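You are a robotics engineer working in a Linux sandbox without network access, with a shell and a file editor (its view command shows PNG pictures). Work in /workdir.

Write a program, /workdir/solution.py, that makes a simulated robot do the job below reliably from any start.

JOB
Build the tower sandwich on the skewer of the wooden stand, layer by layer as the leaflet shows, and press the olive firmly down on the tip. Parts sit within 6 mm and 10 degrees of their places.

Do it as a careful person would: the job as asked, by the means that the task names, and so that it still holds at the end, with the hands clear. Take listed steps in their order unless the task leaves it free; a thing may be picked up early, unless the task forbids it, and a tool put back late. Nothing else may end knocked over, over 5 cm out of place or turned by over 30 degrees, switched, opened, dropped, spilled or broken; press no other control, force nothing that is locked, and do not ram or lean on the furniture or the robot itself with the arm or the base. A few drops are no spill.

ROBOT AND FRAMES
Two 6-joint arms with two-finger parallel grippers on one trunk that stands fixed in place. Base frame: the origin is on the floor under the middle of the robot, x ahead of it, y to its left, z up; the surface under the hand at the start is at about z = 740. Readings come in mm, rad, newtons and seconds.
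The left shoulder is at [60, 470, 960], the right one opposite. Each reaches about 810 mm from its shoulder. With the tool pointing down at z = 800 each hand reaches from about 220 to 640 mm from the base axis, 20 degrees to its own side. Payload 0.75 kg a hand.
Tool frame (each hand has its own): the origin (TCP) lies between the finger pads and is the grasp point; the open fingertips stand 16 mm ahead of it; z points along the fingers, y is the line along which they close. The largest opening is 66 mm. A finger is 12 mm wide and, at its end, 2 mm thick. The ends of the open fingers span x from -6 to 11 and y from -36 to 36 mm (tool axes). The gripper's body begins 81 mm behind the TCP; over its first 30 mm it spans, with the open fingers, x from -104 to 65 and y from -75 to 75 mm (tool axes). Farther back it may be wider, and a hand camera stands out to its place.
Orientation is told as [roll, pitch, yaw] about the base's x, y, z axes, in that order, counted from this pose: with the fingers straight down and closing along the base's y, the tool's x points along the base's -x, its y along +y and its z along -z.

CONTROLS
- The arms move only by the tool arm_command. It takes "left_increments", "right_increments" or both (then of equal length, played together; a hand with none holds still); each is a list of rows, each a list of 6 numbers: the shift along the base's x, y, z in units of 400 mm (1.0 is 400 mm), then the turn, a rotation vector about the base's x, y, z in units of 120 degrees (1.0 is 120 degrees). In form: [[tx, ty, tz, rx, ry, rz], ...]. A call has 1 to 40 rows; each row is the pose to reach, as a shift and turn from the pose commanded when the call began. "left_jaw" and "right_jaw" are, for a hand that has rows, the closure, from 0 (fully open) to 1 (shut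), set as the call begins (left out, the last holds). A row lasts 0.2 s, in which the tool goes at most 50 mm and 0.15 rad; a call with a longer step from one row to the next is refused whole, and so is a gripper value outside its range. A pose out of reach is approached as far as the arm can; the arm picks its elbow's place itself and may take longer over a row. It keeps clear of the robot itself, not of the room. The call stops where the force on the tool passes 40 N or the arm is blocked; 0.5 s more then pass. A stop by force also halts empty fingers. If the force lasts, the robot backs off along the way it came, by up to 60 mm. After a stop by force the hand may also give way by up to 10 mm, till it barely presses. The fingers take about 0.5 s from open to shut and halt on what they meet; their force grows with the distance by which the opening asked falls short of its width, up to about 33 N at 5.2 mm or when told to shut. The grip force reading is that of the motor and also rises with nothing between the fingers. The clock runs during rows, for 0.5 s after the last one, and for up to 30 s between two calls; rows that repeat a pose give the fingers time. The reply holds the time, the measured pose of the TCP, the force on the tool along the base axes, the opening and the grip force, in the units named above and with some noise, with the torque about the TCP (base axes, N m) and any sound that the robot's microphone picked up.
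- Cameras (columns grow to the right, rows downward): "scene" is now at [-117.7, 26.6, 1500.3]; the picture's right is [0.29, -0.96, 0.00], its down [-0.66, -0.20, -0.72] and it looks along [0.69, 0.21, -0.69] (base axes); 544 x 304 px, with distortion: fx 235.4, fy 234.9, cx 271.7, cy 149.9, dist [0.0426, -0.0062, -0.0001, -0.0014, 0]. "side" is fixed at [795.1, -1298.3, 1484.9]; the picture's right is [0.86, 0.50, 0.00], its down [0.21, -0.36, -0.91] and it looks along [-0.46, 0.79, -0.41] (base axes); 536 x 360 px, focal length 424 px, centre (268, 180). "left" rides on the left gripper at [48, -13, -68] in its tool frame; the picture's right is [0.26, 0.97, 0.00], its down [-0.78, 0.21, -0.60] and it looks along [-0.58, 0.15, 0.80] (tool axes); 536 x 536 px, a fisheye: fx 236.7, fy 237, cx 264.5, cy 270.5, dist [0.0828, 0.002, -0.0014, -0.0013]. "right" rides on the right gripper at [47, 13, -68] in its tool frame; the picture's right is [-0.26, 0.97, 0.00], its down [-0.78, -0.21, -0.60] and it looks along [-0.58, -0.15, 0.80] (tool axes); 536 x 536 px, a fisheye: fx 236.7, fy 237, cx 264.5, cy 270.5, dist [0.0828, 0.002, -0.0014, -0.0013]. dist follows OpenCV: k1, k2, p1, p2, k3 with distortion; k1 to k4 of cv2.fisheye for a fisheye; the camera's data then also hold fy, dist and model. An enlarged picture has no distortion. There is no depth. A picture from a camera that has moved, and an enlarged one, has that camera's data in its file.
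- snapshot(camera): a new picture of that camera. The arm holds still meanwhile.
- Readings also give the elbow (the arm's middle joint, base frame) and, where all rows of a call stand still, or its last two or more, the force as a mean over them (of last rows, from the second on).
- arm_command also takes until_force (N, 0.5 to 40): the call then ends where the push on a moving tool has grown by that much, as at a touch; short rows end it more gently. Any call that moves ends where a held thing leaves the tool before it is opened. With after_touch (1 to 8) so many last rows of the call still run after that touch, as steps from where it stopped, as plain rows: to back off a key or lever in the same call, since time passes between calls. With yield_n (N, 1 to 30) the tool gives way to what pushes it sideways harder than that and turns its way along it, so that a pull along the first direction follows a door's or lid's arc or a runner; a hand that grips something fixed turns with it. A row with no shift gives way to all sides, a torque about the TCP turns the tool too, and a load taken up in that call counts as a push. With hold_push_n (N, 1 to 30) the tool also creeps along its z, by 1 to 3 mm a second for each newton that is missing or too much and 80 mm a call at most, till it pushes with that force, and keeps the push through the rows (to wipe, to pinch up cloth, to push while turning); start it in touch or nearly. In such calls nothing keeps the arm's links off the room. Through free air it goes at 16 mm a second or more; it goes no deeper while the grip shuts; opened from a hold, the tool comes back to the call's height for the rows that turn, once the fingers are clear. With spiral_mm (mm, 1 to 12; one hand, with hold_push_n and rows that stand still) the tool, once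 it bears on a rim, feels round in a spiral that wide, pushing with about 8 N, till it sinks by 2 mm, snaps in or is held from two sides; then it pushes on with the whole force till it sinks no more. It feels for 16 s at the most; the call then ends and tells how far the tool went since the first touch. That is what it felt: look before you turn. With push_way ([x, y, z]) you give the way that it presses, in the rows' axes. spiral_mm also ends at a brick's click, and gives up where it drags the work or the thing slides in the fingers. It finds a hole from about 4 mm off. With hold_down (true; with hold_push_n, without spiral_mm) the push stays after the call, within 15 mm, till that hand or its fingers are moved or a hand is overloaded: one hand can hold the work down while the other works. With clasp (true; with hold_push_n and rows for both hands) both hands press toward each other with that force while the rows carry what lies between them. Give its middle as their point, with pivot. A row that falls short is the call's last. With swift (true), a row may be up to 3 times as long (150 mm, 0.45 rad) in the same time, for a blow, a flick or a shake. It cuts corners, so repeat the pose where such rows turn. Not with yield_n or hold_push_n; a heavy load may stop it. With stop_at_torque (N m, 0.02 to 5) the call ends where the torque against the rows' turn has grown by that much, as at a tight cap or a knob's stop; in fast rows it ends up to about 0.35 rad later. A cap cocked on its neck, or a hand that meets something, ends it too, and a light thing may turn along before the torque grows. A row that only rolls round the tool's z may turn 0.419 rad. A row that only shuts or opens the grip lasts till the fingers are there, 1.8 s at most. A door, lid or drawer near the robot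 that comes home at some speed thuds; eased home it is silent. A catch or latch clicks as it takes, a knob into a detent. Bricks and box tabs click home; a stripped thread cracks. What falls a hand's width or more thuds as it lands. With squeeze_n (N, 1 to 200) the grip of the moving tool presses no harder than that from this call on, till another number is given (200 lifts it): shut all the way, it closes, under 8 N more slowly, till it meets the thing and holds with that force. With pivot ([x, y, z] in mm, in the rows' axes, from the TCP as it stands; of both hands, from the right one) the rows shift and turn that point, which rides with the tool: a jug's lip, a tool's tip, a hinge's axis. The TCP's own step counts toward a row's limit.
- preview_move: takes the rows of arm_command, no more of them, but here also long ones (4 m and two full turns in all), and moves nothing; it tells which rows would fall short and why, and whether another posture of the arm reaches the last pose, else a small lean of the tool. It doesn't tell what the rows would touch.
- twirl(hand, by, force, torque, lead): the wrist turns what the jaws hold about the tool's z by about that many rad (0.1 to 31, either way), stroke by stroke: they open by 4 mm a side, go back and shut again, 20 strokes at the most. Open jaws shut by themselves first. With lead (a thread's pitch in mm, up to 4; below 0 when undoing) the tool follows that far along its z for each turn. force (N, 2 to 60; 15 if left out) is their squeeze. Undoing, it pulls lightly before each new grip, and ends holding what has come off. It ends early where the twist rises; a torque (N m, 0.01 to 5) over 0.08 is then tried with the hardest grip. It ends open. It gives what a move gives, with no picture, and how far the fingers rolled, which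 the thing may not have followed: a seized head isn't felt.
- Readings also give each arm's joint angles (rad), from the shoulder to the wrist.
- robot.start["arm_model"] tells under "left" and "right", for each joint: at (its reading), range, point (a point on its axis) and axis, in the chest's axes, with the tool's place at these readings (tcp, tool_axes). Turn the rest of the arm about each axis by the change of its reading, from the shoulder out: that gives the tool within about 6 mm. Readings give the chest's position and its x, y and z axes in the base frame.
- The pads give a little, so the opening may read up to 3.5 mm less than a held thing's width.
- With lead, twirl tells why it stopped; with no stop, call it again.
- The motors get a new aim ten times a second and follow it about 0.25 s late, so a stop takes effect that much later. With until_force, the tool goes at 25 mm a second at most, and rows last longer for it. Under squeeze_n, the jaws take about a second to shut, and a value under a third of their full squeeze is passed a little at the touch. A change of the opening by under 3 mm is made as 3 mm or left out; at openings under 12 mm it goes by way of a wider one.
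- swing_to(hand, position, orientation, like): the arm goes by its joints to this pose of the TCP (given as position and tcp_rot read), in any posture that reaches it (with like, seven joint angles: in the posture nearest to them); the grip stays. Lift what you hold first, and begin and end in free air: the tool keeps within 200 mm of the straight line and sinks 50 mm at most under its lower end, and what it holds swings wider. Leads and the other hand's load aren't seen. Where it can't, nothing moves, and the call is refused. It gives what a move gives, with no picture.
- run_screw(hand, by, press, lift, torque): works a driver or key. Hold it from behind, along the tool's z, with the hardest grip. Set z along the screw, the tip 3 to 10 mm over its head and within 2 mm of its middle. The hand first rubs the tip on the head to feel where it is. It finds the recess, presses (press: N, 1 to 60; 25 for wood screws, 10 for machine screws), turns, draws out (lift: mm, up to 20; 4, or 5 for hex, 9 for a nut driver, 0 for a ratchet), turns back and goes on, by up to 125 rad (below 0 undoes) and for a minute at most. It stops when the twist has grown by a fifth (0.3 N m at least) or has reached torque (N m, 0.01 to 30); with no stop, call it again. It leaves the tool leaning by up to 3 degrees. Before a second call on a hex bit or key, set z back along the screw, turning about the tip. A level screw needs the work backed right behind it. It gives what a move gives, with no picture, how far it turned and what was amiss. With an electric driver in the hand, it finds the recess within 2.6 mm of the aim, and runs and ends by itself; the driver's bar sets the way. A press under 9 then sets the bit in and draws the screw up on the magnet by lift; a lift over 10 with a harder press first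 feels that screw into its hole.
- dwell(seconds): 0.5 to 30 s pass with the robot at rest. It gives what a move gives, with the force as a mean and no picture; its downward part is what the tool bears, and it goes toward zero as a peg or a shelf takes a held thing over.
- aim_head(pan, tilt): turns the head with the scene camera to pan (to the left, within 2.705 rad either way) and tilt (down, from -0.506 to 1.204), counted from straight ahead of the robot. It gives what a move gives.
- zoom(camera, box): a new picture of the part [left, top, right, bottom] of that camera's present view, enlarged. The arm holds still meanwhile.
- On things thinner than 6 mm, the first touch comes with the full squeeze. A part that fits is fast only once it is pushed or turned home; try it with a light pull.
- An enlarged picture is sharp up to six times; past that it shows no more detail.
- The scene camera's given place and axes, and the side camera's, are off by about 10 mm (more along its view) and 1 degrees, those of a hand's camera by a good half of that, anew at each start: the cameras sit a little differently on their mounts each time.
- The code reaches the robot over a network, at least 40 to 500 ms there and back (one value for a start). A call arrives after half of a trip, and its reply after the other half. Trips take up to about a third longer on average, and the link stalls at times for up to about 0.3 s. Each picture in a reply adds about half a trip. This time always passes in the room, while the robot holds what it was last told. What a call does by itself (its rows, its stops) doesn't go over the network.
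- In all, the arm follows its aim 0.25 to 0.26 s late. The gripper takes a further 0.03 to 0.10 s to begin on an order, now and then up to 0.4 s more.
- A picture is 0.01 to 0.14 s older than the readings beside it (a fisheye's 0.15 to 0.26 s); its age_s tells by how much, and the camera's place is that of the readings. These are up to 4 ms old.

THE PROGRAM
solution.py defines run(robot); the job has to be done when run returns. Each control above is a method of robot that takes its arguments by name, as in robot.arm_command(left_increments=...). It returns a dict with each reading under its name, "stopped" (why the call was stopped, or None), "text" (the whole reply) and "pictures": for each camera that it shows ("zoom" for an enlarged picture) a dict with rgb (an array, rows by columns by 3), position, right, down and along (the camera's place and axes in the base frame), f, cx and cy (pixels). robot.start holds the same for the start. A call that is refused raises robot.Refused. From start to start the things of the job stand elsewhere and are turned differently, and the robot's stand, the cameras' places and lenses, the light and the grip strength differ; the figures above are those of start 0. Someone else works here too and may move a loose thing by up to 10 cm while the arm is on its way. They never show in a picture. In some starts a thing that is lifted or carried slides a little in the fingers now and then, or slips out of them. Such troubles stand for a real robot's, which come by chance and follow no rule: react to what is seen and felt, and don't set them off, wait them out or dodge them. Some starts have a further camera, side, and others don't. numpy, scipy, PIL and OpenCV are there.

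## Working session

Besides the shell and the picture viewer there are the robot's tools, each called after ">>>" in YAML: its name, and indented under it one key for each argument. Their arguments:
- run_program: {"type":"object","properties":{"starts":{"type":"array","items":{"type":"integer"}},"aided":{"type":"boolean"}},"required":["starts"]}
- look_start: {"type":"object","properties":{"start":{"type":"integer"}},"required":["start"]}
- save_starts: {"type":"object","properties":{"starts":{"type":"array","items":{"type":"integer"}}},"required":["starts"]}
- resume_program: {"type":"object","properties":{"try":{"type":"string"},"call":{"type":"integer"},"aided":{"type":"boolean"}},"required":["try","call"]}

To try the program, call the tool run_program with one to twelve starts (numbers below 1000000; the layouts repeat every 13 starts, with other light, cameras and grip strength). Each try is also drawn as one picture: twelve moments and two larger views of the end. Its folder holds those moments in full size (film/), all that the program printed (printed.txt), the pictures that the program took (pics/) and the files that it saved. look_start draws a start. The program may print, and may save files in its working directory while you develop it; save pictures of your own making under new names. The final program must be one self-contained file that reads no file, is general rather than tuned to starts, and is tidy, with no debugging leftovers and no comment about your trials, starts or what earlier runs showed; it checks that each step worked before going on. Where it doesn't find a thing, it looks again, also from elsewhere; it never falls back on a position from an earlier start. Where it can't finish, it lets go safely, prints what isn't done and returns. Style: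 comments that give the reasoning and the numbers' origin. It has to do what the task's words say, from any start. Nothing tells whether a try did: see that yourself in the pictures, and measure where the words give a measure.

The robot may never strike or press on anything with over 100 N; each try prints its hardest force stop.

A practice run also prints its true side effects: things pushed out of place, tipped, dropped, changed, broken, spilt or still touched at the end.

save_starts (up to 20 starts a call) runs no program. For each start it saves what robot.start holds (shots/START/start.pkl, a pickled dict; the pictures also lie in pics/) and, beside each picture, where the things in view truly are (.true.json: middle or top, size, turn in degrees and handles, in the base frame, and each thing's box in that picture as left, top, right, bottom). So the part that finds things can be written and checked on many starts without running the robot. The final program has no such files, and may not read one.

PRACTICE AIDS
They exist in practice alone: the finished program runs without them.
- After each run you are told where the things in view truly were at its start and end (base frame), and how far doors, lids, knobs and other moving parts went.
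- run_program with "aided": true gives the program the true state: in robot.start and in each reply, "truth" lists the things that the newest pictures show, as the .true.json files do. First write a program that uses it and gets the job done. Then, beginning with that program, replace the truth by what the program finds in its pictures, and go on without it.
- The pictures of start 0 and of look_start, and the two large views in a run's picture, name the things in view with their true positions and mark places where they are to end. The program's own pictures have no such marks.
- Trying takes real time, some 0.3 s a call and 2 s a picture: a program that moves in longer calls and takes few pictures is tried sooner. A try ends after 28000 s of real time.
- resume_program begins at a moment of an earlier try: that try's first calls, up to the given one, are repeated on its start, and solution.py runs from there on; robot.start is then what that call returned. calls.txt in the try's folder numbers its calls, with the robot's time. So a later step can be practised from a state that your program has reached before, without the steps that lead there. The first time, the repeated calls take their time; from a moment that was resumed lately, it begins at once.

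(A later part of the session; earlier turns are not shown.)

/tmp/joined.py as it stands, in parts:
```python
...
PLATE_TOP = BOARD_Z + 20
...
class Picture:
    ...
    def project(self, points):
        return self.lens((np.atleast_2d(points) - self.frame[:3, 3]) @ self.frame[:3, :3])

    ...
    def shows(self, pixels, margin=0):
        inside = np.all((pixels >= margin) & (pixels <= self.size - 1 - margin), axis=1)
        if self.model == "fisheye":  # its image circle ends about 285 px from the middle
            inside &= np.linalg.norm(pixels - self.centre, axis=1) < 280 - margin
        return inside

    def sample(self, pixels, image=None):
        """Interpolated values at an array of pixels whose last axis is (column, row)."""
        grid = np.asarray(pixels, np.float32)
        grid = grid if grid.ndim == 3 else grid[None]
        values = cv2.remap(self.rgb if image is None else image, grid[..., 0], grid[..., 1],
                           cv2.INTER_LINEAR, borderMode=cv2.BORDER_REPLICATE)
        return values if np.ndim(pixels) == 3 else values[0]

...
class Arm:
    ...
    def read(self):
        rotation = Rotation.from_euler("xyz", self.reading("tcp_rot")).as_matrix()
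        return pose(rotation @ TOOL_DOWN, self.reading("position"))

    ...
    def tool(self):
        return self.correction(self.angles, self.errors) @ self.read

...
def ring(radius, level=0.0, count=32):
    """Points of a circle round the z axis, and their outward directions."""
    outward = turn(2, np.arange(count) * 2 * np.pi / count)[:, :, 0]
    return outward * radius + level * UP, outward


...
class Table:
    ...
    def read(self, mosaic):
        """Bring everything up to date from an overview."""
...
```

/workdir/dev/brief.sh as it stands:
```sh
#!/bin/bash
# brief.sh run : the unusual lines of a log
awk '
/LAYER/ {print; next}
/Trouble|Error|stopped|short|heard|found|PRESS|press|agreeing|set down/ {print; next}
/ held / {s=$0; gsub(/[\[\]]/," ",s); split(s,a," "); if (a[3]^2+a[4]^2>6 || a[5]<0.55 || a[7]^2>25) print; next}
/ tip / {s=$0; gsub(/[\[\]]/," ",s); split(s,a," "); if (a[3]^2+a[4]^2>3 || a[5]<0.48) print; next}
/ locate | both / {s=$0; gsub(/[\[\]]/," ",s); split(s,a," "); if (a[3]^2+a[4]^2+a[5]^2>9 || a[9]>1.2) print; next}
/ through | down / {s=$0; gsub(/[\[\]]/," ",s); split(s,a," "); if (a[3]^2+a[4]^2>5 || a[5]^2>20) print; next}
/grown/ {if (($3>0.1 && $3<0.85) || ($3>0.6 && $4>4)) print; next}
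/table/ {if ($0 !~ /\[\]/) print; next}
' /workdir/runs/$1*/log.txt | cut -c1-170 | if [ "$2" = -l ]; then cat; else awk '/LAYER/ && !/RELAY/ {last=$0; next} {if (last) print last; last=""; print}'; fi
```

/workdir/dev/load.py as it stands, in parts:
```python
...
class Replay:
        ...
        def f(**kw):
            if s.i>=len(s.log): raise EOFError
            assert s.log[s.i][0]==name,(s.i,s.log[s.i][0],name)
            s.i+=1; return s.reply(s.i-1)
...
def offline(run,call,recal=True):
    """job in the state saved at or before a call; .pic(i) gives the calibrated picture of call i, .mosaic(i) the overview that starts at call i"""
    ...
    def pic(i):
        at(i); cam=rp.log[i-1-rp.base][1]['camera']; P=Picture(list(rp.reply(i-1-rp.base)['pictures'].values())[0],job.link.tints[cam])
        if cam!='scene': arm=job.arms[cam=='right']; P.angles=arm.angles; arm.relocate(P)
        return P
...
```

>>> run_program:
  starts: [13,18,23,1]

```text
start 13: the program ran to its end; ended at 1482 s after 913 calls; force stops 0; side effects: none; picture: runs/019_start13/film.png
truly, at the start (base frame, mm): wooden skewer stand middle [515.0, 106.0, 874.0], turned 87.0 degrees; large toast square middle [628.0, 313.0, 758.0], turned -92.0 degrees; chicken patty middle [645.0, 197.0, 758.0], turned 87.0 degrees; cheddar square middle [351.0, -79.0, 756.0], turned 150.0 degrees; tomato round middle [644.0, -289.0, 756.0], turned -111.0 degrees; large toast square middle [674.0, 440.0, 757.0], turned -151.0 degrees; omelette square middle [502.0, 242.0, 757.0], turned 10.0 degrees; sausage round middle [457.0, -296.0, 757.0], turned 160.0 degrees; tomato round middle [683.0, -191.0, 752.0], turned 71.0 degrees; medium toast square middle [367.0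, 288.0, 758.0], turned 124.0 degrees; cheddar square middle [629.0, -116.0, 756.0], turned -83.0 degrees; sausage round middle [514.0, -190.0, 757.0], turned -2.0 degrees; cucumber round middle [392.0, -231.0, 756.0], turned 80.0 degrees; medium toast square middle [522.0, 479.0, 758.0], turned -121.0 degrees; cucumber round middle [390.0, -165.0, 756.0], turned 51.0 degrees; small toast square middle [364.0, 208.0, 758.0], turned 119.0 degrees
truly, at the end (base frame, mm): wooden skewer stand middle [515.0, 106.0, 874.0], turned 87.0 degrees; large toast square middle [516.0, 107.0, 821.0], turned -7.0 degrees; chicken patty middle [515.0, 107.0, 791.0], turned 140.0 degrees; cheddar square middle [516.0, 107.0, 802.0], turned -95.0 degrees; tomato round middle [515.0, 108.0, 811.0], turned -20.0 degrees; large toast square middle [514.0, 105.0, 778.0], turned 174.0 degrees; omelette square middle [514.0, 106.0, 833.0], turned -5.0 degrees; sausage round middle [516.0, 107.0, 843.0], turned 38.0 degrees; tomato round middle [514.0, 107.0, 853.0], turned 153.0 degrees; medium toast square middle [516.0, 106.0, 863.0], turned 175.0 degrees; cheddar square middle [515.0, 107.0, 874.0], turned -6.0 degrees; sausage round middle [515.0, 107.0, 883.0], turned 28.0 degrees; cucumber round middle [515.0, 107.0, 914.0], turned 86.0 degrees; medium toast square middle [514.0, 107.0, 904.0], turned 85.0 degrees; cucumber round middle [514.0, 107.0, 893.0], turned 122.0 degrees; small toast square middle [514.0, 106.0, 953.0], turned 175.0 degrees
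Layer 1: the left arm finds no free way.
Layer 1: the left arm finds no free way.
Layer 19: no olive lies where it can be gripped.
Layer 19: no olive lies where it can be gripped.
Layer 19: no olive lies where it can be gripped.
Layer 19: no olive lies where it can be gripped.
Layer 19: no olive lies where it can be gripped.
Layer 19: no olive lies where it can be gripped.
Layer 19: no olive lies where it can be gripped.
Layer 19: no olive lies where it can be gripped.
Layer 19: no olive lies where it can be gripped.
Layer 19: no olive lies where it can be gripped.
Layer 19: no olive lies where it can be gripped.
Layer 19: no olive lies where it can be gripped.
Layer 19: no olive lies where it can be gripped.
Not done: olive, pressing the olive down.
real 1199 s {'arm_command': 809, 'aim_head': 1, 'dwell': 1, 'snapshot': 83, 'zoom': 196} cpu 107

start 18: the program ran to its end; ended at 1502 s after 888 calls; force stops 0; side effects: none; picture: runs/019_start18/film.png
truly, at the start (base frame, mm): wooden skewer stand middle [434.0, 127.0, 874.0], turned 76.0 degrees; large toast square middle [699.0, 515.0, 746.0], turned -79.0 degrees; chicken patty middle [703.0, 405.0, 746.0], turned -83.0 degrees; cheddar square middle [420.0, -51.0, 756.0], turned 157.0 degrees; tomato round middle [601.0, -111.0, 756.0], turned -89.0 degrees; large toast square middle [484.0, 569.0, 758.0], turned -150.0 degrees; omelette square middle [479.0, 292.0, 757.0], turned 7.0 degrees; sausage round middle [457.0, -254.0, 757.0], turned -147.0 degrees; tomato round middle [497.0, -120.0, 756.0], turned 133.0 degrees; medium toast square middle [388.0, 390.0, 758.0], turned -142.0 degrees; cheddar square middle [698.0, -204.0, 744.0], turned 18.0 degrees; sausage round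 middle [389.0, -258.0, 757.0], turned 11.0 degrees; cucumber round middle [318.0, -230.0, 756.0], turned 106.0 degrees; medium toast square middle [428.0, 470.0, 758.0], turned -106.0 degrees; cucumber round middle [315.0, -138.0, 756.0], turned 156.0 degrees; small toast square middle [314.0, 410.0, 758.0], turned -53.0 degrees
truly, at the end (base frame, mm): wooden skewer stand middle [434.0, 127.0, 874.0], turned 76.0 degrees; large toast square middle [432.0, 128.0, 821.0], turned 164.0 degrees; chicken patty middle [432.0, 127.0, 791.0], turned -34.0 degrees; cheddar square middle [433.0, 128.0, 802.0], turned 75.0 degrees; tomato round middle [434.0, 129.0, 853.0], turned -92.0 degrees; large toast square middle [433.0, 129.0, 778.0], turned 162.0 degrees; omelette square middle [433.0, 128.0, 833.0], turned -106.0 degrees; sausage round middle [434.0, 129.0, 843.0], turned 161.0 degrees; tomato round middle [433.0, 127.0, 811.0], turned -178.0 degrees; medium toast square middle [434.0, 128.0, 904.0], turned -16.0 degrees; cheddar square middle [432.0, 128.0, 874.0], turned -105.0 degrees; sausage round middle [434.0, 127.0, 883.0], turned -35.0 degrees; cucumber round middle [434.0, 129.0, 914.0], turned 37.0 degrees; medium toast square middle [433.0, 127.0, 863.0], turned -108.0 degrees; cucumber round middle [434.0, 126.0, 893.0], turned -133.0 degrees; small toast square middle [434.0, 127.0, 953.0], turned 72.0 degrees
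Layer 18: the skewer's tip isn't where it should be.
Layer 18: the skewer's tip isn't where it should be.
Layer 18: the skewer's tip isn't where it should be.
All layers are on the skewer, and the olive has snapped home.
real 1254 s {'arm_command': 911, 'aim_head': 1, 'dwell': 0, 'snapshot': 67, 'zoom': 168} cpu 106

start 23: the program ran to its end; ended at 1468 s after 843 calls; force stops 0; side effects: none; picture: runs/019_start23/film.png
truly, at the start (base frame, mm): wooden skewer stand middle [450.0, 190.0, 874.0], turned -90.0 degrees; large toast square middle [581.0, 437.0, 758.0], turned -18.0 degrees; chicken patty middle [544.0, 316.0, 758.0], turned 111.0 degrees; cheddar square middle [440.0, -224.0, 756.0], turned -8.0 degrees; tomato round middle [630.0, -88.0, 753.0], turned -75.0 degrees; large toast square middle [536.0, 575.0, 758.0], turned 160.0 degrees; omelette square middle [423.0, 328.0, 757.0], turned 85.0 degrees; sausage round middle [635.0, -171.0, 752.0], turned -97.0 degrees; tomato round middle [537.0, -111.0, 756.0], turned -111.0 degrees; medium toast square middle [301.0, 583.0, 758.0], turned -31.0 degrees; cheddar square middle [586.0, 16.0, 756.0], turned -169.0 degrees; sausage round middle [465.0, -60.0, 757.0], turned -86.0 degrees; cucumber round middle [321.0, -201.0, 756.0], turned 136.0 degrees; medium toast square middle [448.0, 574.0, 758.0], turned -10.0 degrees; cucumber round middle [438.0, -116.0, 756.0], turned -3.0 degrees; small toast square middle [294.0, 499.0, 756.0], turned -48.0 degrees
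truly, at the end (base frame, mm): wooden skewer stand middle [450.0, 190.0, 874.0], turned -90.0 degrees; large toast square middle [451.0, 191.0, 821.0], turned 178.0 degrees; chicken patty middle [451.0, 191.0, 791.0], turned 160.0 degrees; cheddar square middle [451.0, 190.0, 802.0], turned -92.0 degrees; tomato round middle [451.0, 190.0, 853.0], turned -52.0 degrees; large toast square middle [451.0, 190.0, 778.0], turned 179.0 degrees; omelette square middle [450.0, 191.0, 833.0], turned 88.0 degrees; sausage round middle [450.0, 191.0, 883.0], turned -108.0 degrees; tomato round middle [450.0, 190.0, 811.0], turned -111.0 degrees; medium toast square middle [450.0, 190.0, 863.0], turned -2.0 degrees; cheddar square middle [450.0, 189.0, 874.0], turned 88.0 degrees; sausage round middle [449.0, 190.0, 843.0], turned -59.0 degrees; cucumber round middle [450.0, 191.0, 914.0], turned -147.0 degrees; medium toast square middle [450.0, 191.0, 904.0], turned 88.0 degrees; cucumber round middle [451.0, 190.0, 893.0], turned 54.0 degrees; small toast square middle [450.0, 191.0, 953.0], turned -1.0 degrees
Layer 8: the tomato can't be gripped as planned.
All layers are on the skewer, and the olive has snapped home.
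real 1177 s {'arm_command': 842, 'aim_head': 1, 'dwell': 0, 'snapshot': 64, 'zoom': 164} cpu 103

start 1: the program ran to its end; ended at 1720 s after 718 calls; force stops 0; side effects: none; picture: runs/019_start1/film.png
truly, at the start (base frame, mm): wooden skewer stand middle [384.0, 118.0, 874.0], turned -81.0 degrees; large toast square middle [672.0, 383.0, 746.0], turned 153.0 degrees; chicken patty middle [573.0, 295.0, 758.0], turned 19.0 degrees; cheddar square middle [377.0, -94.0, 756.0], turned 174.0 degrees; tomato round middle [588.0, -286.0, 756.0], turned 63.0 degrees; large toast square middle [582.0, 508.0, 758.0], turned -30.0 degrees; omelette square middle [465.0, 245.0, 757.0], turned -91.0 degrees; sausage round middle [497.0, -244.0, 757.0], turned 85.0 degrees; tomato round middle [541.0, -163.0, 756.0], turned -103.0 degrees; medium toast square middle [449.0, 336.0, 758.0], turned -108.0 degrees; cheddar square middle [575.0, 133.0, 756.0], turned -136.0 degrees; sausage round middle [429.0, -257.0, 757.0], turned 173.0 degrees; cucumber round middle [335.0, -239.0, 756.0], turned -141.0 degrees; medium toast square middle [445.0, 519.0, 758.0], turned 51.0 degrees; cucumber round middle [335.0, -166.0, 756.0], turned 122.0 degrees; small toast square middle [296.0, 421.0, 757.0], turned -126.0 degrees
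truly, at the end (base frame, mm): wooden skewer stand middle [390.0, 44.0, 874.0], turned -84.0 degrees; large toast square middle [672.0, 383.0, 746.0], turned 153.0 degrees; chicken patty middle [390.0, 44.0, 778.0], turned -26.0 degrees; cheddar square middle [377.0, -94.0, 756.0], turned 174.0 degrees; tomato round middle [588.0, -286.0, 756.0], turned 64.0 degrees; large toast square middle [582.0, 508.0, 758.0], turned -30.0 degrees; omelette square middle [465.0, 245.0, 757.0], turned -91.0 degrees; sausage round middle [497.0, -244.0, 757.0], turned 86.0 degrees; tomato round middle [541.0, -163.0, 756.0], turned -103.0 degrees; medium toast square middle [449.0, 336.0, 758.0], turned -108.0 degrees; cheddar square middle [575.0, 133.0, 756.0], turned -136.0 degrees; sausage round middle [429.0, -257.0, 757.0], turned 174.0 degrees; cucumber round middle [335.0, -239.0, 756.0], turned -141.0 degrees; medium toast square middle [445.0, 519.0, 758.0], turned 51.0 degrees; cucumber round middle [335.0, -166.0, 756.0], turned 122.0 degrees; small toast square middle [296.0, 421.0, 757.0], turned -126.0 degrees
Layer 2: no chicken patty lies where it can be gripped.
Layer 2: no chicken patty lies where it can be gripped.
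Layer 2: no chicken patty lies where it can be gripped.
Layer 2: no chicken patty lies where it can be gripped.
Layer 2: no chicken patty lies where it can be gripped.
Layer 2: no chicken patty lies where it can be gripped.
Layer 2: no chicken patty lies where it can be gripped.
Layer 2: no chicken patty lies where it can be gripped.
Layer 2: no chicken patty lies where it can be gripped.
Layer 2: no chicken patty lies where it can be gripped.
Layer 2: no chicken patty lies where it can be gripped.
Layer 2: no chicken patty lies where it can be gripped.
Not done: chicken patty, cheddar, tomato, large toast, omelette, sausage, tomato, medium toast, cheddar, sausage, cucumber, medium toast, cucumber, small toast, frankfurter, small toast, cherry tomato, olive, pressing the olive down.
real 1069 s {'arm_command': 701, 'aim_head': 1, 'dwell': 1, 'snapshot': 237, 'zoom': 36} cpu 92
```

```bash
cd /workdir; head -60 runs/019_start1/log.txt | cut -c1-220; for s in 13 18 23; do echo == $s; dev/brief.sh 019_start$s | grep -v "no olive\|table 18" | head -70; done
```

```text
  13   grown? 0.00 4.2 [26.49  0.51  0.6 ]
  13 table 0 [380.49 102.8 ] 95.5 19 []
  63   grown? 0.00 4.0 [26.31  0.52  0.61]
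  63 table 0 [378.81 116.05] 96.0 19 []
  63 agreeing 64 60
 117   grown? 0.00 4.0 [26.31  0.52  0.61]
 117 table 0 [378.62 116.31] 96.0 19 []
 117 agreeing 142 130
 117 board [453.47  87.43  -0.   159.   438.5    0.   752.  ] [[779.48  59.39  -0.09 110.   220.     0.   800.  ]]
 117 [ -0.5  -8.7  -7.7 -13.3  30.  -11.7  -4.3  -2.1   6.4   2.3   0.3   0.7  -1.4   1.1  -2.    1.7   5.2  -3.6   4.9  -5.   -4.3]
 117 [-23.6   6.5   6.4  51.5  32.6  41.1   2.3  -0.1  -0.5 -13.6  -0.3  -1.4  -0.3   0.6   3.5   2.4   3.7  -5.9  -2.2  -6.8  -1.8]
 124   grown? 0.66 3.7 [26.52  0.51  0.62]
 124 table 1 [384.15  42.41] 96.0 19 []
 124 LAYER 2 chicken patty at (568, 292, 759) tilt 0.00 left lean -0.75 cost 0.2 heading -136 
 126   locate [ 0.62 -0.19  0.01] [ 0. -0.  1.] 0.37
 126     both [ 0.58 -0.17 -0.  ] [-0.  0.  1.] 0.21
 128   at grip [ 1.07 -0.57 -0.7  -0.18  0.09 -0.21]
 131   held [-0.3   0.85] 0.78 swing 0.2 0.81 width 52.2 3.6
 133   tip [-0.65 -0.8 ] 0.67 heading -180 cost 0.0
 135   held [-0.3  0.1] 0.70 swing -0.0 0.00 width 52.2 3.9
 138   through [-1.02  0.14 -0.55]
 139   held [ 0.   -0.05] 0.67 swing -0.0 0.00 width 52.2 3.5
 144   down [-0.19  0.74  0.23] [-3.4, 11.5, 4.6] 52.2
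 156   grown? 0.51 0.5 [23.47  0.58  0.65]
 156 table 1 [384.15  42.41] 96.0 18 ['chicken patty']
 196 <run_path>.Trouble: no chicken patty lies where it can be gripped < advance:1911 choose:1699
 203   grown? 0.51 0.5 [23.6   0.58  0.65]
 203 table 1 [384.15  42.41] 96.0 18 ['chicken patty']
 244 <run_path>.Trouble: no chicken patty lies where it can be gripped < advance:1911 choose:1699
 251   grown? 0.51 0.5 [23.73  0.58  0.65]
 251 table 1 [384.15  42.42] 96.0 18 ['chicken patty']
 291 <run_path>.Trouble: no chicken patty lies where it can be gripped < advance:1911 choose:1699
 298   grown? 0.51 0.5 [23.56  0.58  0.65]
 298 table 1 [384.16  42.42] 96.0 18 ['chicken patty']
 338 <run_path>.Trouble: no chicken patty lies where it can be gripped < advance:1911 choose:1699
 345   grown? 0.52 0.5 [23.68  0.58  0.65]
 345 table 1 [384.14  42.41] 96.0 18 ['chicken patty']
 385 <run_path>.Trouble: no chicken patty lies where it can be gripped < advance:1911 choose:1699
 392   grown? 0.51 0.5 [23.55  0.58  0.65]
 392 table 1 [384.14  42.42] 96.0 18 ['chicken patty']
 432 <run_path>.Trouble: no chicken patty lies where it can be gripped < advance:1911 choose:1699
 439   grown? 0.52 0.5 [23.75  0.58  0.65]
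 439 table 1 [384.16  42.41] 96.0 18 ['chicken patty']
 479 <run_path>.Trouble: no chicken patty lies where it can be gripped < advance:1911 choose:1699
 486   grown? 0.52 0.5 [23.68  0.58  0.65]
 486 table 1 [384.15  42.42] 96.0 18 ['chicken patty']
 489   [short: row 28 (row 28: joint 5 at its end (1 is at the shoulder); short by 9.0 mm and 0.052 rad)]
 529 <run_path>.Trouble: no chicken patty lies where it can be gripped < advance:1911 choose:1699
 536   grown? 0.51 0.5 [23.64  0.58  0.65]
 536 table 1 [384.15  42.42] 96.0 18 ['chicken patty']
 576 <run_path>.Trouble: no chicken patty lies where it can be gripped < advance:1911 choose:1699
 583   grown? 0.51 0.5 [23.64  0.58  0.65]
 583 table 1 [384.16  42.41] 96.0 18 ['chicken patty']
 624 <run_path>.Trouble: no chicken patty lies where it can be gripped < advance:1911 choose:1699
 631   grown? 0.51 0.5 [23.66  0.58  0.65]
 631 table 1 [384.15  42.42] 96.0 18 ['chicken patty']
 671 <run_path>.Trouble: no chicken patty lies where it can be gripped < advance:1911 choose:1699
 678   grown? 0.51 0.5 [23.69  0.58  0.65]
 678 table 1 [384.15  42.42] 96.0 18 ['chicken patty']
 718 <run_path>.Trouble: no chicken patty lies where it can be gripped < advance:1911 choose:1699
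== 13
  63 agreeing 65 52
 115 agreeing 145 119
 122 LAYER 1 olive at (617, 28, 765) tilt 0.00 left lean 0.76 cost 13.8 heading -62 RELAY
 122 <run_path>.Trouble: the left arm finds no free way < advance:1912 take:1725 travel:904 route:896
 129 LAYER 1 olive at (617, 28, 765) tilt 0.00 left lean 0.76 cost 13.8 heading -62 RELAY
 129 <run_path>.Trouble: the left arm finds no free way < advance:1912 take:1725 travel:904 route:896
 203 LAYER 3 cheddar at (345, -78, 756) tilt 0.00 left lean -0.66 cost 3.4 heading 61 
 236 LAYER 4 tomato at (636, -291, 757) tilt 0.00 right lean -0.7 cost 6.0 heading 156 RELAY
 242   set down at [394.08 -25.   756.5 ] 170
 256   found tomato at (396, -23, 757) tilt 0.00
 256 LAYER 4 tomato at (396, -23, 757) tilt 0.00 left lean -0.75 cost 0.2 heading 91 
 273   through [-0.13  0.9   6.4 ]
 321 LAYER 6 omelette at (498, 241, 758) tilt 0.00 left lean -0.75 cost 0.2 heading 100 
 352 LAYER 7 sausage at (449, -297, 757) tilt 0.00 right lean -0.7 cost 6.0 heading -55 RELAY
 358   set down at [394.08 -25.   757.  ] 170
 373   found sausage at (394, -25, 757) tilt 0.00
 373 LAYER 7 sausage at (394, -25, 757) tilt 0.00 left lean -0.75 cost 0.2 heading 166 
 388   through [-1.37  0.59  7.02]
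 405 LAYER 8 tomato at (676, -194, 751) tilt 0.27 right lean -0.8 cost 7.2 heading -173 RELAY
 413   set down at [394.08 -25.   756.5 ] 180
 428   found tomato at (395, -23, 757) tilt 0.00
 461 LAYER 9 medium toast at (364, 288, 758) tilt 0.00 left lean -0.75 cost 0.2 heading 33 
 491 LAYER 10 cheddar at (622, -118, 756) tilt 0.00 right lean -0.7 cost 6.3 heading -175 RELAY
 498   set down at [394.08 -25.   756.5 ] 180
 513   found cheddar at (395, -24, 756) tilt 0.00
 513 LAYER 10 cheddar at (395, -24, 756) tilt 0.00 left lean -0.75 cost 0.2 heading 90 
 544 LAYER 11 sausage at (507, -191, 757) tilt 0.00 right lean -0.7 cost 6.0 heading 158 RELAY
 550   set down at [394.08 -25.   757.  ] 170
 565   found sausage at (395, -26, 757) tilt 0.00
 629 LAYER 13 medium toast at (520, 477, 758) tilt 0.00 left lean -0.7 cost 0.0 heading -122 
 661 LAYER 14 cucumber at (385, -231, 756) tilt 0.00 right lean -0.7 cost 6.0 heading 178 RELAY
 668   set down at [394.08 -25.   756.5 ] 170
 682   found cucumber at (394, -25, 756) tilt 0.00
 682 LAYER 14 cucumber at (394, -25, 756) tilt 0.00 left lean -0.7 cost 0.0 heading 169 
 685   locate [ 0.06 -0.28 -0.03] [-0.  0.  1.] 1.29
 800 LAYER 18 cherry tomato at (399, 57, 763) tilt 0.00 left lean -0.7 cost 0.0 heading 177 
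 810   tip [ 0.1 -0.2] 0.43 heading -180 cost 0.0
 814   through [-0.62  0.61  5.87]
== 18
  63 agreeing 64 56
 116 agreeing 140 118
 186 LAYER 3 cheddar at (420, -50, 756) tilt 0.00 left lean -0.7 cost 0.9 heading 158 
 220 LAYER 4 tomato at (497, -119, 756) tilt 0.00 right lean -0.7 cost 6.0 heading 159 RELAY
 227   set down at [374.64   0.   756.5 ] -160
 241   found tomato at (375, 1, 757) tilt 0.00
 335 LAYER 7 sausage at (458, -253, 757) tilt 0.00 right lean -0.87 cost 1.2 heading -60 
 364 LAYER 8 tomato at (601, -110, 757) tilt 0.00 right lean -0.7 cost 6.1 heading -168 RELAY
 371   set down at [374.64   0.   756.5 ] 180
 385   found tomato at (376, 3, 757) tilt 0.00
 416 LAYER 9 medium toast at (427, 471, 758) tilt 0.00 left lean -0.75 cost 0.5 heading 74 
 446 LAYER 10 cheddar at (698, -203, 744) tilt 0.00 right lean -0.7 cost 7.4 heading -168 RELAY
 453   set down at [399.64   0.   756.5 ] -160
 467   found cheddar at (402, 2, 756) tilt 0.00
 527 LAYER 12 cucumber at (321, -139, 756) tilt 0.00 left lean -0.7 cost 0.4 heading 91 
 529   locate [-5.76  1.22 -0.02] [-0.  0.  1.] 1.03
 647 LAYER 16 frankfurter at (286, -1, 752) tilt 1.57 left lean -1.0 cost 1.8 heading 92 
 650   locate [-2.48 -1.33  0.01] [ 1. -0. -0.] 1.46
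 650     both [-2.18 -1.08  0.09] [ 1.   -0.03 -0.  ] 1.22
 655   held [ 0.15 -0.05] 0.60 swing 16.5 0.27 width 20.5 4.4
 708 LAYER 18 cherry tomato at (301, 170, 763) tilt 0.00 left lean -0.7 cost 0.0 heading 59 
 718   tip [-0.2  -0.35] 0.34 heading -180 cost 0.0
 718 <run_path>.Trouble: the skewer's tip isn't where it should be < advance:1917 thread:1832 aim:1820
 727 table 17 [433.4  128.44] 73.0 1 ['cherry tomato']
 727   set down at [374.64  25.   763.  ] 160
 742   found cherry tomato at (375, 26, 763) tilt 0.00
 742 LAYER 18 cherry tomato at (375, 26, 763) tilt 0.00 left lean -0.7 cost 0.0 heading -179 
 752   tip [-0.2  -0.35] 0.33 heading -180 cost 0.0
 752 <run_path>.Trouble: the skewer's tip isn't where it should be < advance:1917 thread:1832 aim:1820
 761 table 17 [433.4  128.44] 73.0 1 ['cherry tomato']
 761   set down at [374.64  25.   763.  ] 170
 776   found cherry tomato at (373, 24, 763) tilt 0.00
 776 LAYER 18 cherry tomato at (373, 24, 763) tilt 0.00 left lean -0.7 cost 0.0 heading 161 
 786   tip [-0.35 -0.65] 0.35 heading -180 cost 0.0
 786 <run_path>.Trouble: the skewer's tip isn't where it should be < advance:1917 thread:1832 aim:1820
 795 table 17 [433.4  128.44] 73.0 1 ['cherry tomato']
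 795   set down at [374.64  25.   763.  ] 170
 810 LAYER 18 cherry tomato at (375, 25, 763) tilt 0.00 left lean -0.7 cost 0.0 heading -166 
 819   held [-0.6  0.7] 0.54 swing 1.0 0.69 width 23.1 3.4
 821   tip [-0.35 -0.65] 0.39 heading -180 cost 0.0
 840 LAYER 19 olive at (607, 108, 765) tilt 0.00 left lean -0.7 cost 0.1 heading 123 
 842   locate [3.56 0.67 0.01] [-0. -0.  1.] 0.11
 842     both [ 3.55  0.65 -0.01] [-0. -0.  1.] 0.23
 850   tip [-0.35 -0.65] 0.35 heading -180 cost 0.0
 869 PRESS left 85 -0.09
 872   press [0.53 0.34 2.51] [1.95, 0.7, 4.81]
 873   press [ 0.52 -0.7  -0.14] [1.75, -0.08, 4.83]
 874   press [ 0.43 -0.7  -0.44] [1.89, 0.54, 6.44]
 875   press [ 0.32 -0.8  -0.53] [3.24, -0.49, 8.53]
 876   press [ 0.23 -1.22 -0.73] [6.46, -1.45, 10.25]
 877   press [-0.07 -0.91 -0.83] [8.8, -5.31, 12.17]
 878   [heard: snap]
 878   press [ 0.24  0.09 -1.73] [4.41, -4.2, 12.69]
== 23
  64 agreeing 64 50
 118 agreeing 134 104
 161 LAYER 2 chicken patty at (550, 319, 759) tilt 0.00 left lean -0.75 cost 0.2 heading 130 
 195 LAYER 3 cheddar at (447, -221, 757) tilt 0.00 right lean -0.7 cost 6.0 heading 174 RELAY
 202   set down at [356.67 100.   756.5 ] -140
 218   found cheddar at (358, 102, 756) tilt 0.00
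 218 LAYER 3 cheddar at (358, 102, 756) tilt 0.00 left lean -0.75 cost 0.3 heading -140 
 249 LAYER 4 tomato at (544, -108, 756) tilt 0.00 right lean -0.7 cost 6.0 heading 176 RELAY
 256   set down at [356.67 100.   756.5 ] -140
 270   found tomato at (357, 99, 757) tilt 0.00
 366 LAYER 7 sausage at (472, -57, 757) tilt 0.00 left lean -0.75 cost 0.4 heading 149 
 399 LAYER 8 tomato at (638, -85, 751) tilt 0.29 right lean -0.8 cost 8.4 heading -160 RELAY
 402 <run_path>.Trouble: the tomato can't be gripped as planned < advance:1912 take:1731
 411 LAYER 8 tomato at (637, -85, 752) tilt 0.33 right lean 0.9 cost 13.8 heading 24 RELAY
 417   set down at [356.67 100.   756.5 ] 90
 430   found tomato at (358, 100, 757) tilt 0.00
 491 LAYER 10 cheddar at (593, 20, 756) tilt 0.00 left lean -0.75 cost 7.5 heading 174 
 499   held [-6.45  0.1 ] 0.79 swing 1.7 0.81 width 37.3 3.9
 521 LAYER 11 sausage at (642, -167, 751) tilt 0.32 right lean -0.7 cost 6.8 heading -169 RELAY
 530   set down at [356.67 100.   757.  ] -140
 544   found sausage at (356, 100, 757) tilt 0.00
 697 LAYER 16 frankfurter at (293, 63, 752) tilt 1.57 left lean -1.0 cost 1.2 heading 5 
 700   locate [-4.11 -0.74  0.01] [ 1.    0.02 -0.  ] 0.88
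 700     both [-3.91 -0.66  0.08] [ 1.    0.02 -0.  ] 1.00
 708   held [0.75 0.1 ] 0.67 swing 18.1 0.18 width 20.7 3.8
 760 LAYER 18 cherry tomato at (357, 354, 763) tilt 0.00 left lean -0.7 cost 0.0 heading 26 
 770   tip [ 0.25 -0.2 ] 0.45 heading -180 cost 0.0
 789 LAYER 19 olive at (562, 176, 765) tilt 0.00 left lean -0.7 cost 1.6 heading 70 
 802   tip [ 0.25 -0.2 ] 0.45 heading -180 cost 0.0
 822 PRESS left 95 -0.09
 825   press [-1.13 -0.05  3.61] [0.41, -1.13, 3.74]
 826   press [-0.78  0.05 -0.07] [-11.71, 2.93, -0.35]
 827   press [ 0.81 -0.5  -0.32] [-0.91, 1.52, 5.93]
 828   press [ 0.78 -0.78 -0.87] [5.97, -0.71, 8.71]
 829   press [ 0.74 -0.13 -0.91] [-5.57, -0.09, 6.66]
 830   press [-0.32 -0.17 -0.84] [1.55, -1.5, 10.59]
 831   press [-0.01 -0.16 -0.94] [4.54, -1.38, 13.64]
 832   press [ 0.09 -0.16 -1.05] [-0.6, 0.31, 14.49]
 833   [heard: snap]
 833   press [-0.24 -0.44 -1.94] [-1.94, 0.8, 16.31]
```

View /workdir/runs/019_start18/film.png

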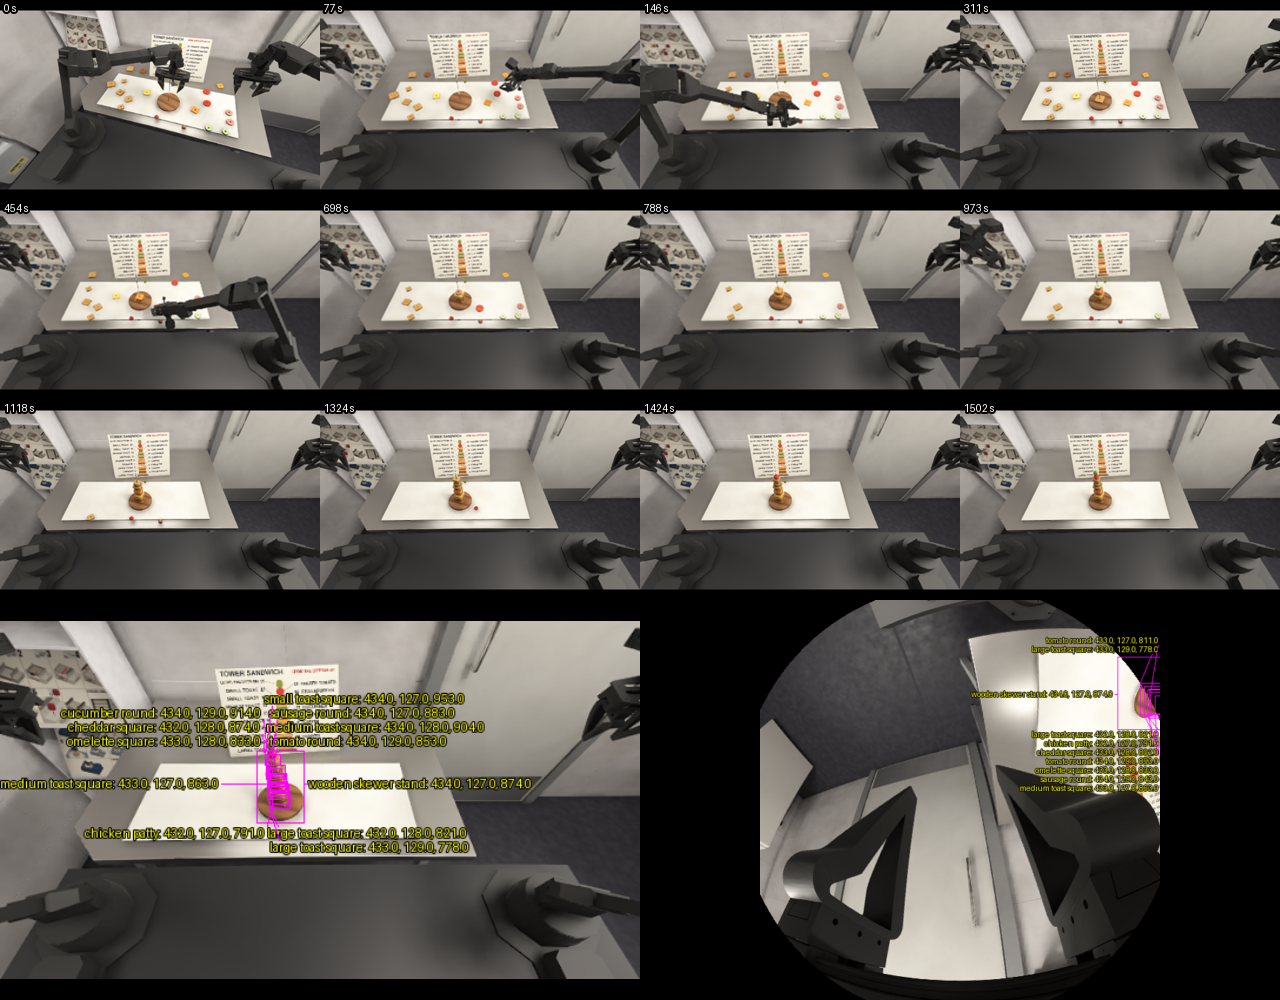

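```bash
cd /workdir && cat > dev/t28.py <<'EOF'
exec(open('/workdir/dev/load.py').read())
run='019_start1'; job=offline(run,118); ims=[]
A=np.array([378.6,116.3]); B=np.array([384.15,42.4])
for i,(name,kw,r) in enumerate(job.rp.log[:124]):
    if name=='snapshot' and kw['camera']!='scene':
        P=job.pic(i+1); v=[]
        for c in (A,B):
            pts=np.r_[ring(68,PLATE_TOP)[0],ring(50,PLATE_TOP)[0]]+[*c,0]; px=P.project(pts); ok=P.shows(px,5); ok&=P.sample(px).max(1)>45
            v.append('%.2f(%d)'%((P.sample(px[ok],P.tinge)>1).mean() if ok.sum() else -1,ok.sum()))
        arm=job.arms[kw['camera']=='right']
        print(i+1,kw['camera'],'t %.0f'%job.link.readings['clock'],arm.tool[:3,3].round(),'dist %.0f'%np.linalg.norm(arm.tool[:3,3]-[*A,874]),*v)
EOF
python3 dev/t28.py
```

```text
15 left t 19 [ 369.  472. 1008.] dist 381 1.00(6) -1.00(0)
17 left t 22 [600. 457. 922.] dist 409 -1.00(0) -1.00(0)
19 left t 28 [ 341. -129.  912.] dist 251 1.00(3) 0.07(28)
21 left t 31 [292. 102. 965.] dist 126 0.98(64) 0.41(56)
23 left t 36 [301. 229. 893.] dist 138 0.97(64) 0.34(64)
25 left t 40 [367. 420. 983.] dist 323 1.00(4) -1.00(0)
27 left t 44 [473. 461. 863.] dist 357 0.05(40) 0.08(49)
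29 left t 47 [ 430.  203. 1004.] dist 164 0.98(64) 0.34(64)
31 left t 53 [259. -73. 913.] dist 227 -1.00(0) -1.00(0)
33 left t 61 [608. 435. 871.] dist 393 0.41(64) 0.38(58)
35 left t 65 [347. 552. 955.] dist 444 0.11(64) 0.02(64)
37 left t 68 [324. 287. 872.] dist 179 0.28(64) 0.38(64)
40 right t 78 [ 394. -266.  936.] dist 388 0.37(57) 0.83(60)
42 right t 81 [ 400. -162. 1075.] dist 344 0.34(64) 1.00(64)
44 right t 84 [ 531. -258.  835.] dist 406 0.00(9) -1.00(0)
46 right t 89 [ 560. -368.  844.] dist 518 0.00(11) 0.40(10)
48 right t 92 [ 313. -416.  921.] dist 539 0.35(60) 0.83(63)
50 right t 97 [ 258. -252. 1011.] dist 411 0.33(64) 0.88(64)
52 right t 100 [ 365. -277.  855.] dist 394 -1.00(0) 1.00(6)
54 right t 104 [274. 106. 896.] dist 107 0.38(64) 1.00(64)
56 right t 106 [ 274. -112.  977.] dist 271 0.55(40) 0.98(64)
58 right t 109 [ 377.  -30. 1009.] dist 199 0.68(19) 0.95(38)
60 right t 114 [ 515. -389.  992.] dist 537 -1.00(0) -1.00(0)
62 right t 120 [ 383. -219.  862.] dist 336 0.54(24) 0.97(34)
65 left t 134 [428. 578. 907.] dist 465 0.11(64) 0.03(64)
67 left t 138 [417. 447. 813.] dist 339 0.12(64) 0.00(64)
69 left t 143 [264.   9. 866.] dist 157 0.33(21) 0.49(37)
71 left t 147 [272. -63. 932.] dist 217 0.17(41) 0.75(44)
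73 left t 154 [428. 494. 897.] dist 382 0.08(48) 0.02(58)
75 left t 158 [532.  32. 921.] dist 181 0.20(49) 0.69(48)
78 left t 166 [562. 371. 985.] dist 333 0.00(21) 0.25(8)
80 left t 172 [259. 178. 940.] dist 150 0.12(50) 0.60(30)
82 left t 176 [465. 294. 839.] dist 201 0.17(24) 0.13(15)
84 left t 180 [501. 374. 859.] dist 286 0.20(20) 0.05(21)
86 left t 184 [ 298.  333. 1014.] dist 270 0.41(64) 0.86(64)
88 left t 188 [397. -76. 860.] dist 194 0.34(32) 0.70(50)
92 right t 202 [ 386. -389.  934.] dist 509 0.34(64) 0.92(64)
94 right t 205 [ 461. -304.  825.] dist 431 -1.00(0) -1.00(0)
96 right t 211 [ 473. -177. 1057.] dist 359 0.34(64) 1.00(64)
98 right t 214 [ 313. -215.  930.] dist 342 1.00(5) 1.00(17)
100 right t 218 [ 402. -129.  840.] dist 249 0.34(64) 0.88(51)
102 right t 222 [ 353. -219.  941.] dist 343 0.34(64) 1.00(64)
104 right t 227 [292. 185. 875.] dist 111 0.14(21) 0.12(8)
108 right t 242 [403.  16. 889.] dist 105 0.38(58) 0.98(64)
110 right t 245 [ 346. -142. 1063.] dist 322 0.36(64) 1.00(64)
112 right t 248 [566. -70. 921.] dist 269 0.36(64) 1.00(37)
114 right t 252 [ 345. -405.  975.] dist 532 0.34(64) 0.91(64)
116 right t 257 [ 327. -186.  823.] dist 311 0.36(64) 0.97(64)
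```

```bash
cd /workdir && wc -l dev/parts/* && ls runs | tail -30
```

```text
   48 dev/parts/p0_head.py
  130 dev/parts/p1_geom.py
  142 dev/parts/p2_picture.py
  300 dev/parts/p3_shapes.py
  312 dev/parts/p4_arm.py
  128 dev/parts/p5_calib.py
  185 dev/parts/p6_table.py
   79 dev/parts/p7_grips.py
  136 dev/parts/p8_scene.py
  112 dev/parts/p9_plan.py
  382 dev/parts/pa_job.py
 1954 total
002_start0
003_start0
004_start0
005_start10
005_start5
006_start3
007_start3
008_start3
009_start3
010_start3
011_start3
012_start3
013_start3
014_start3
015_start3
016_start3
017_start130
017_start135
017_start140
018_start130
018_start135
018_start140
019_start1
019_start13
019_start18
019_start23
```

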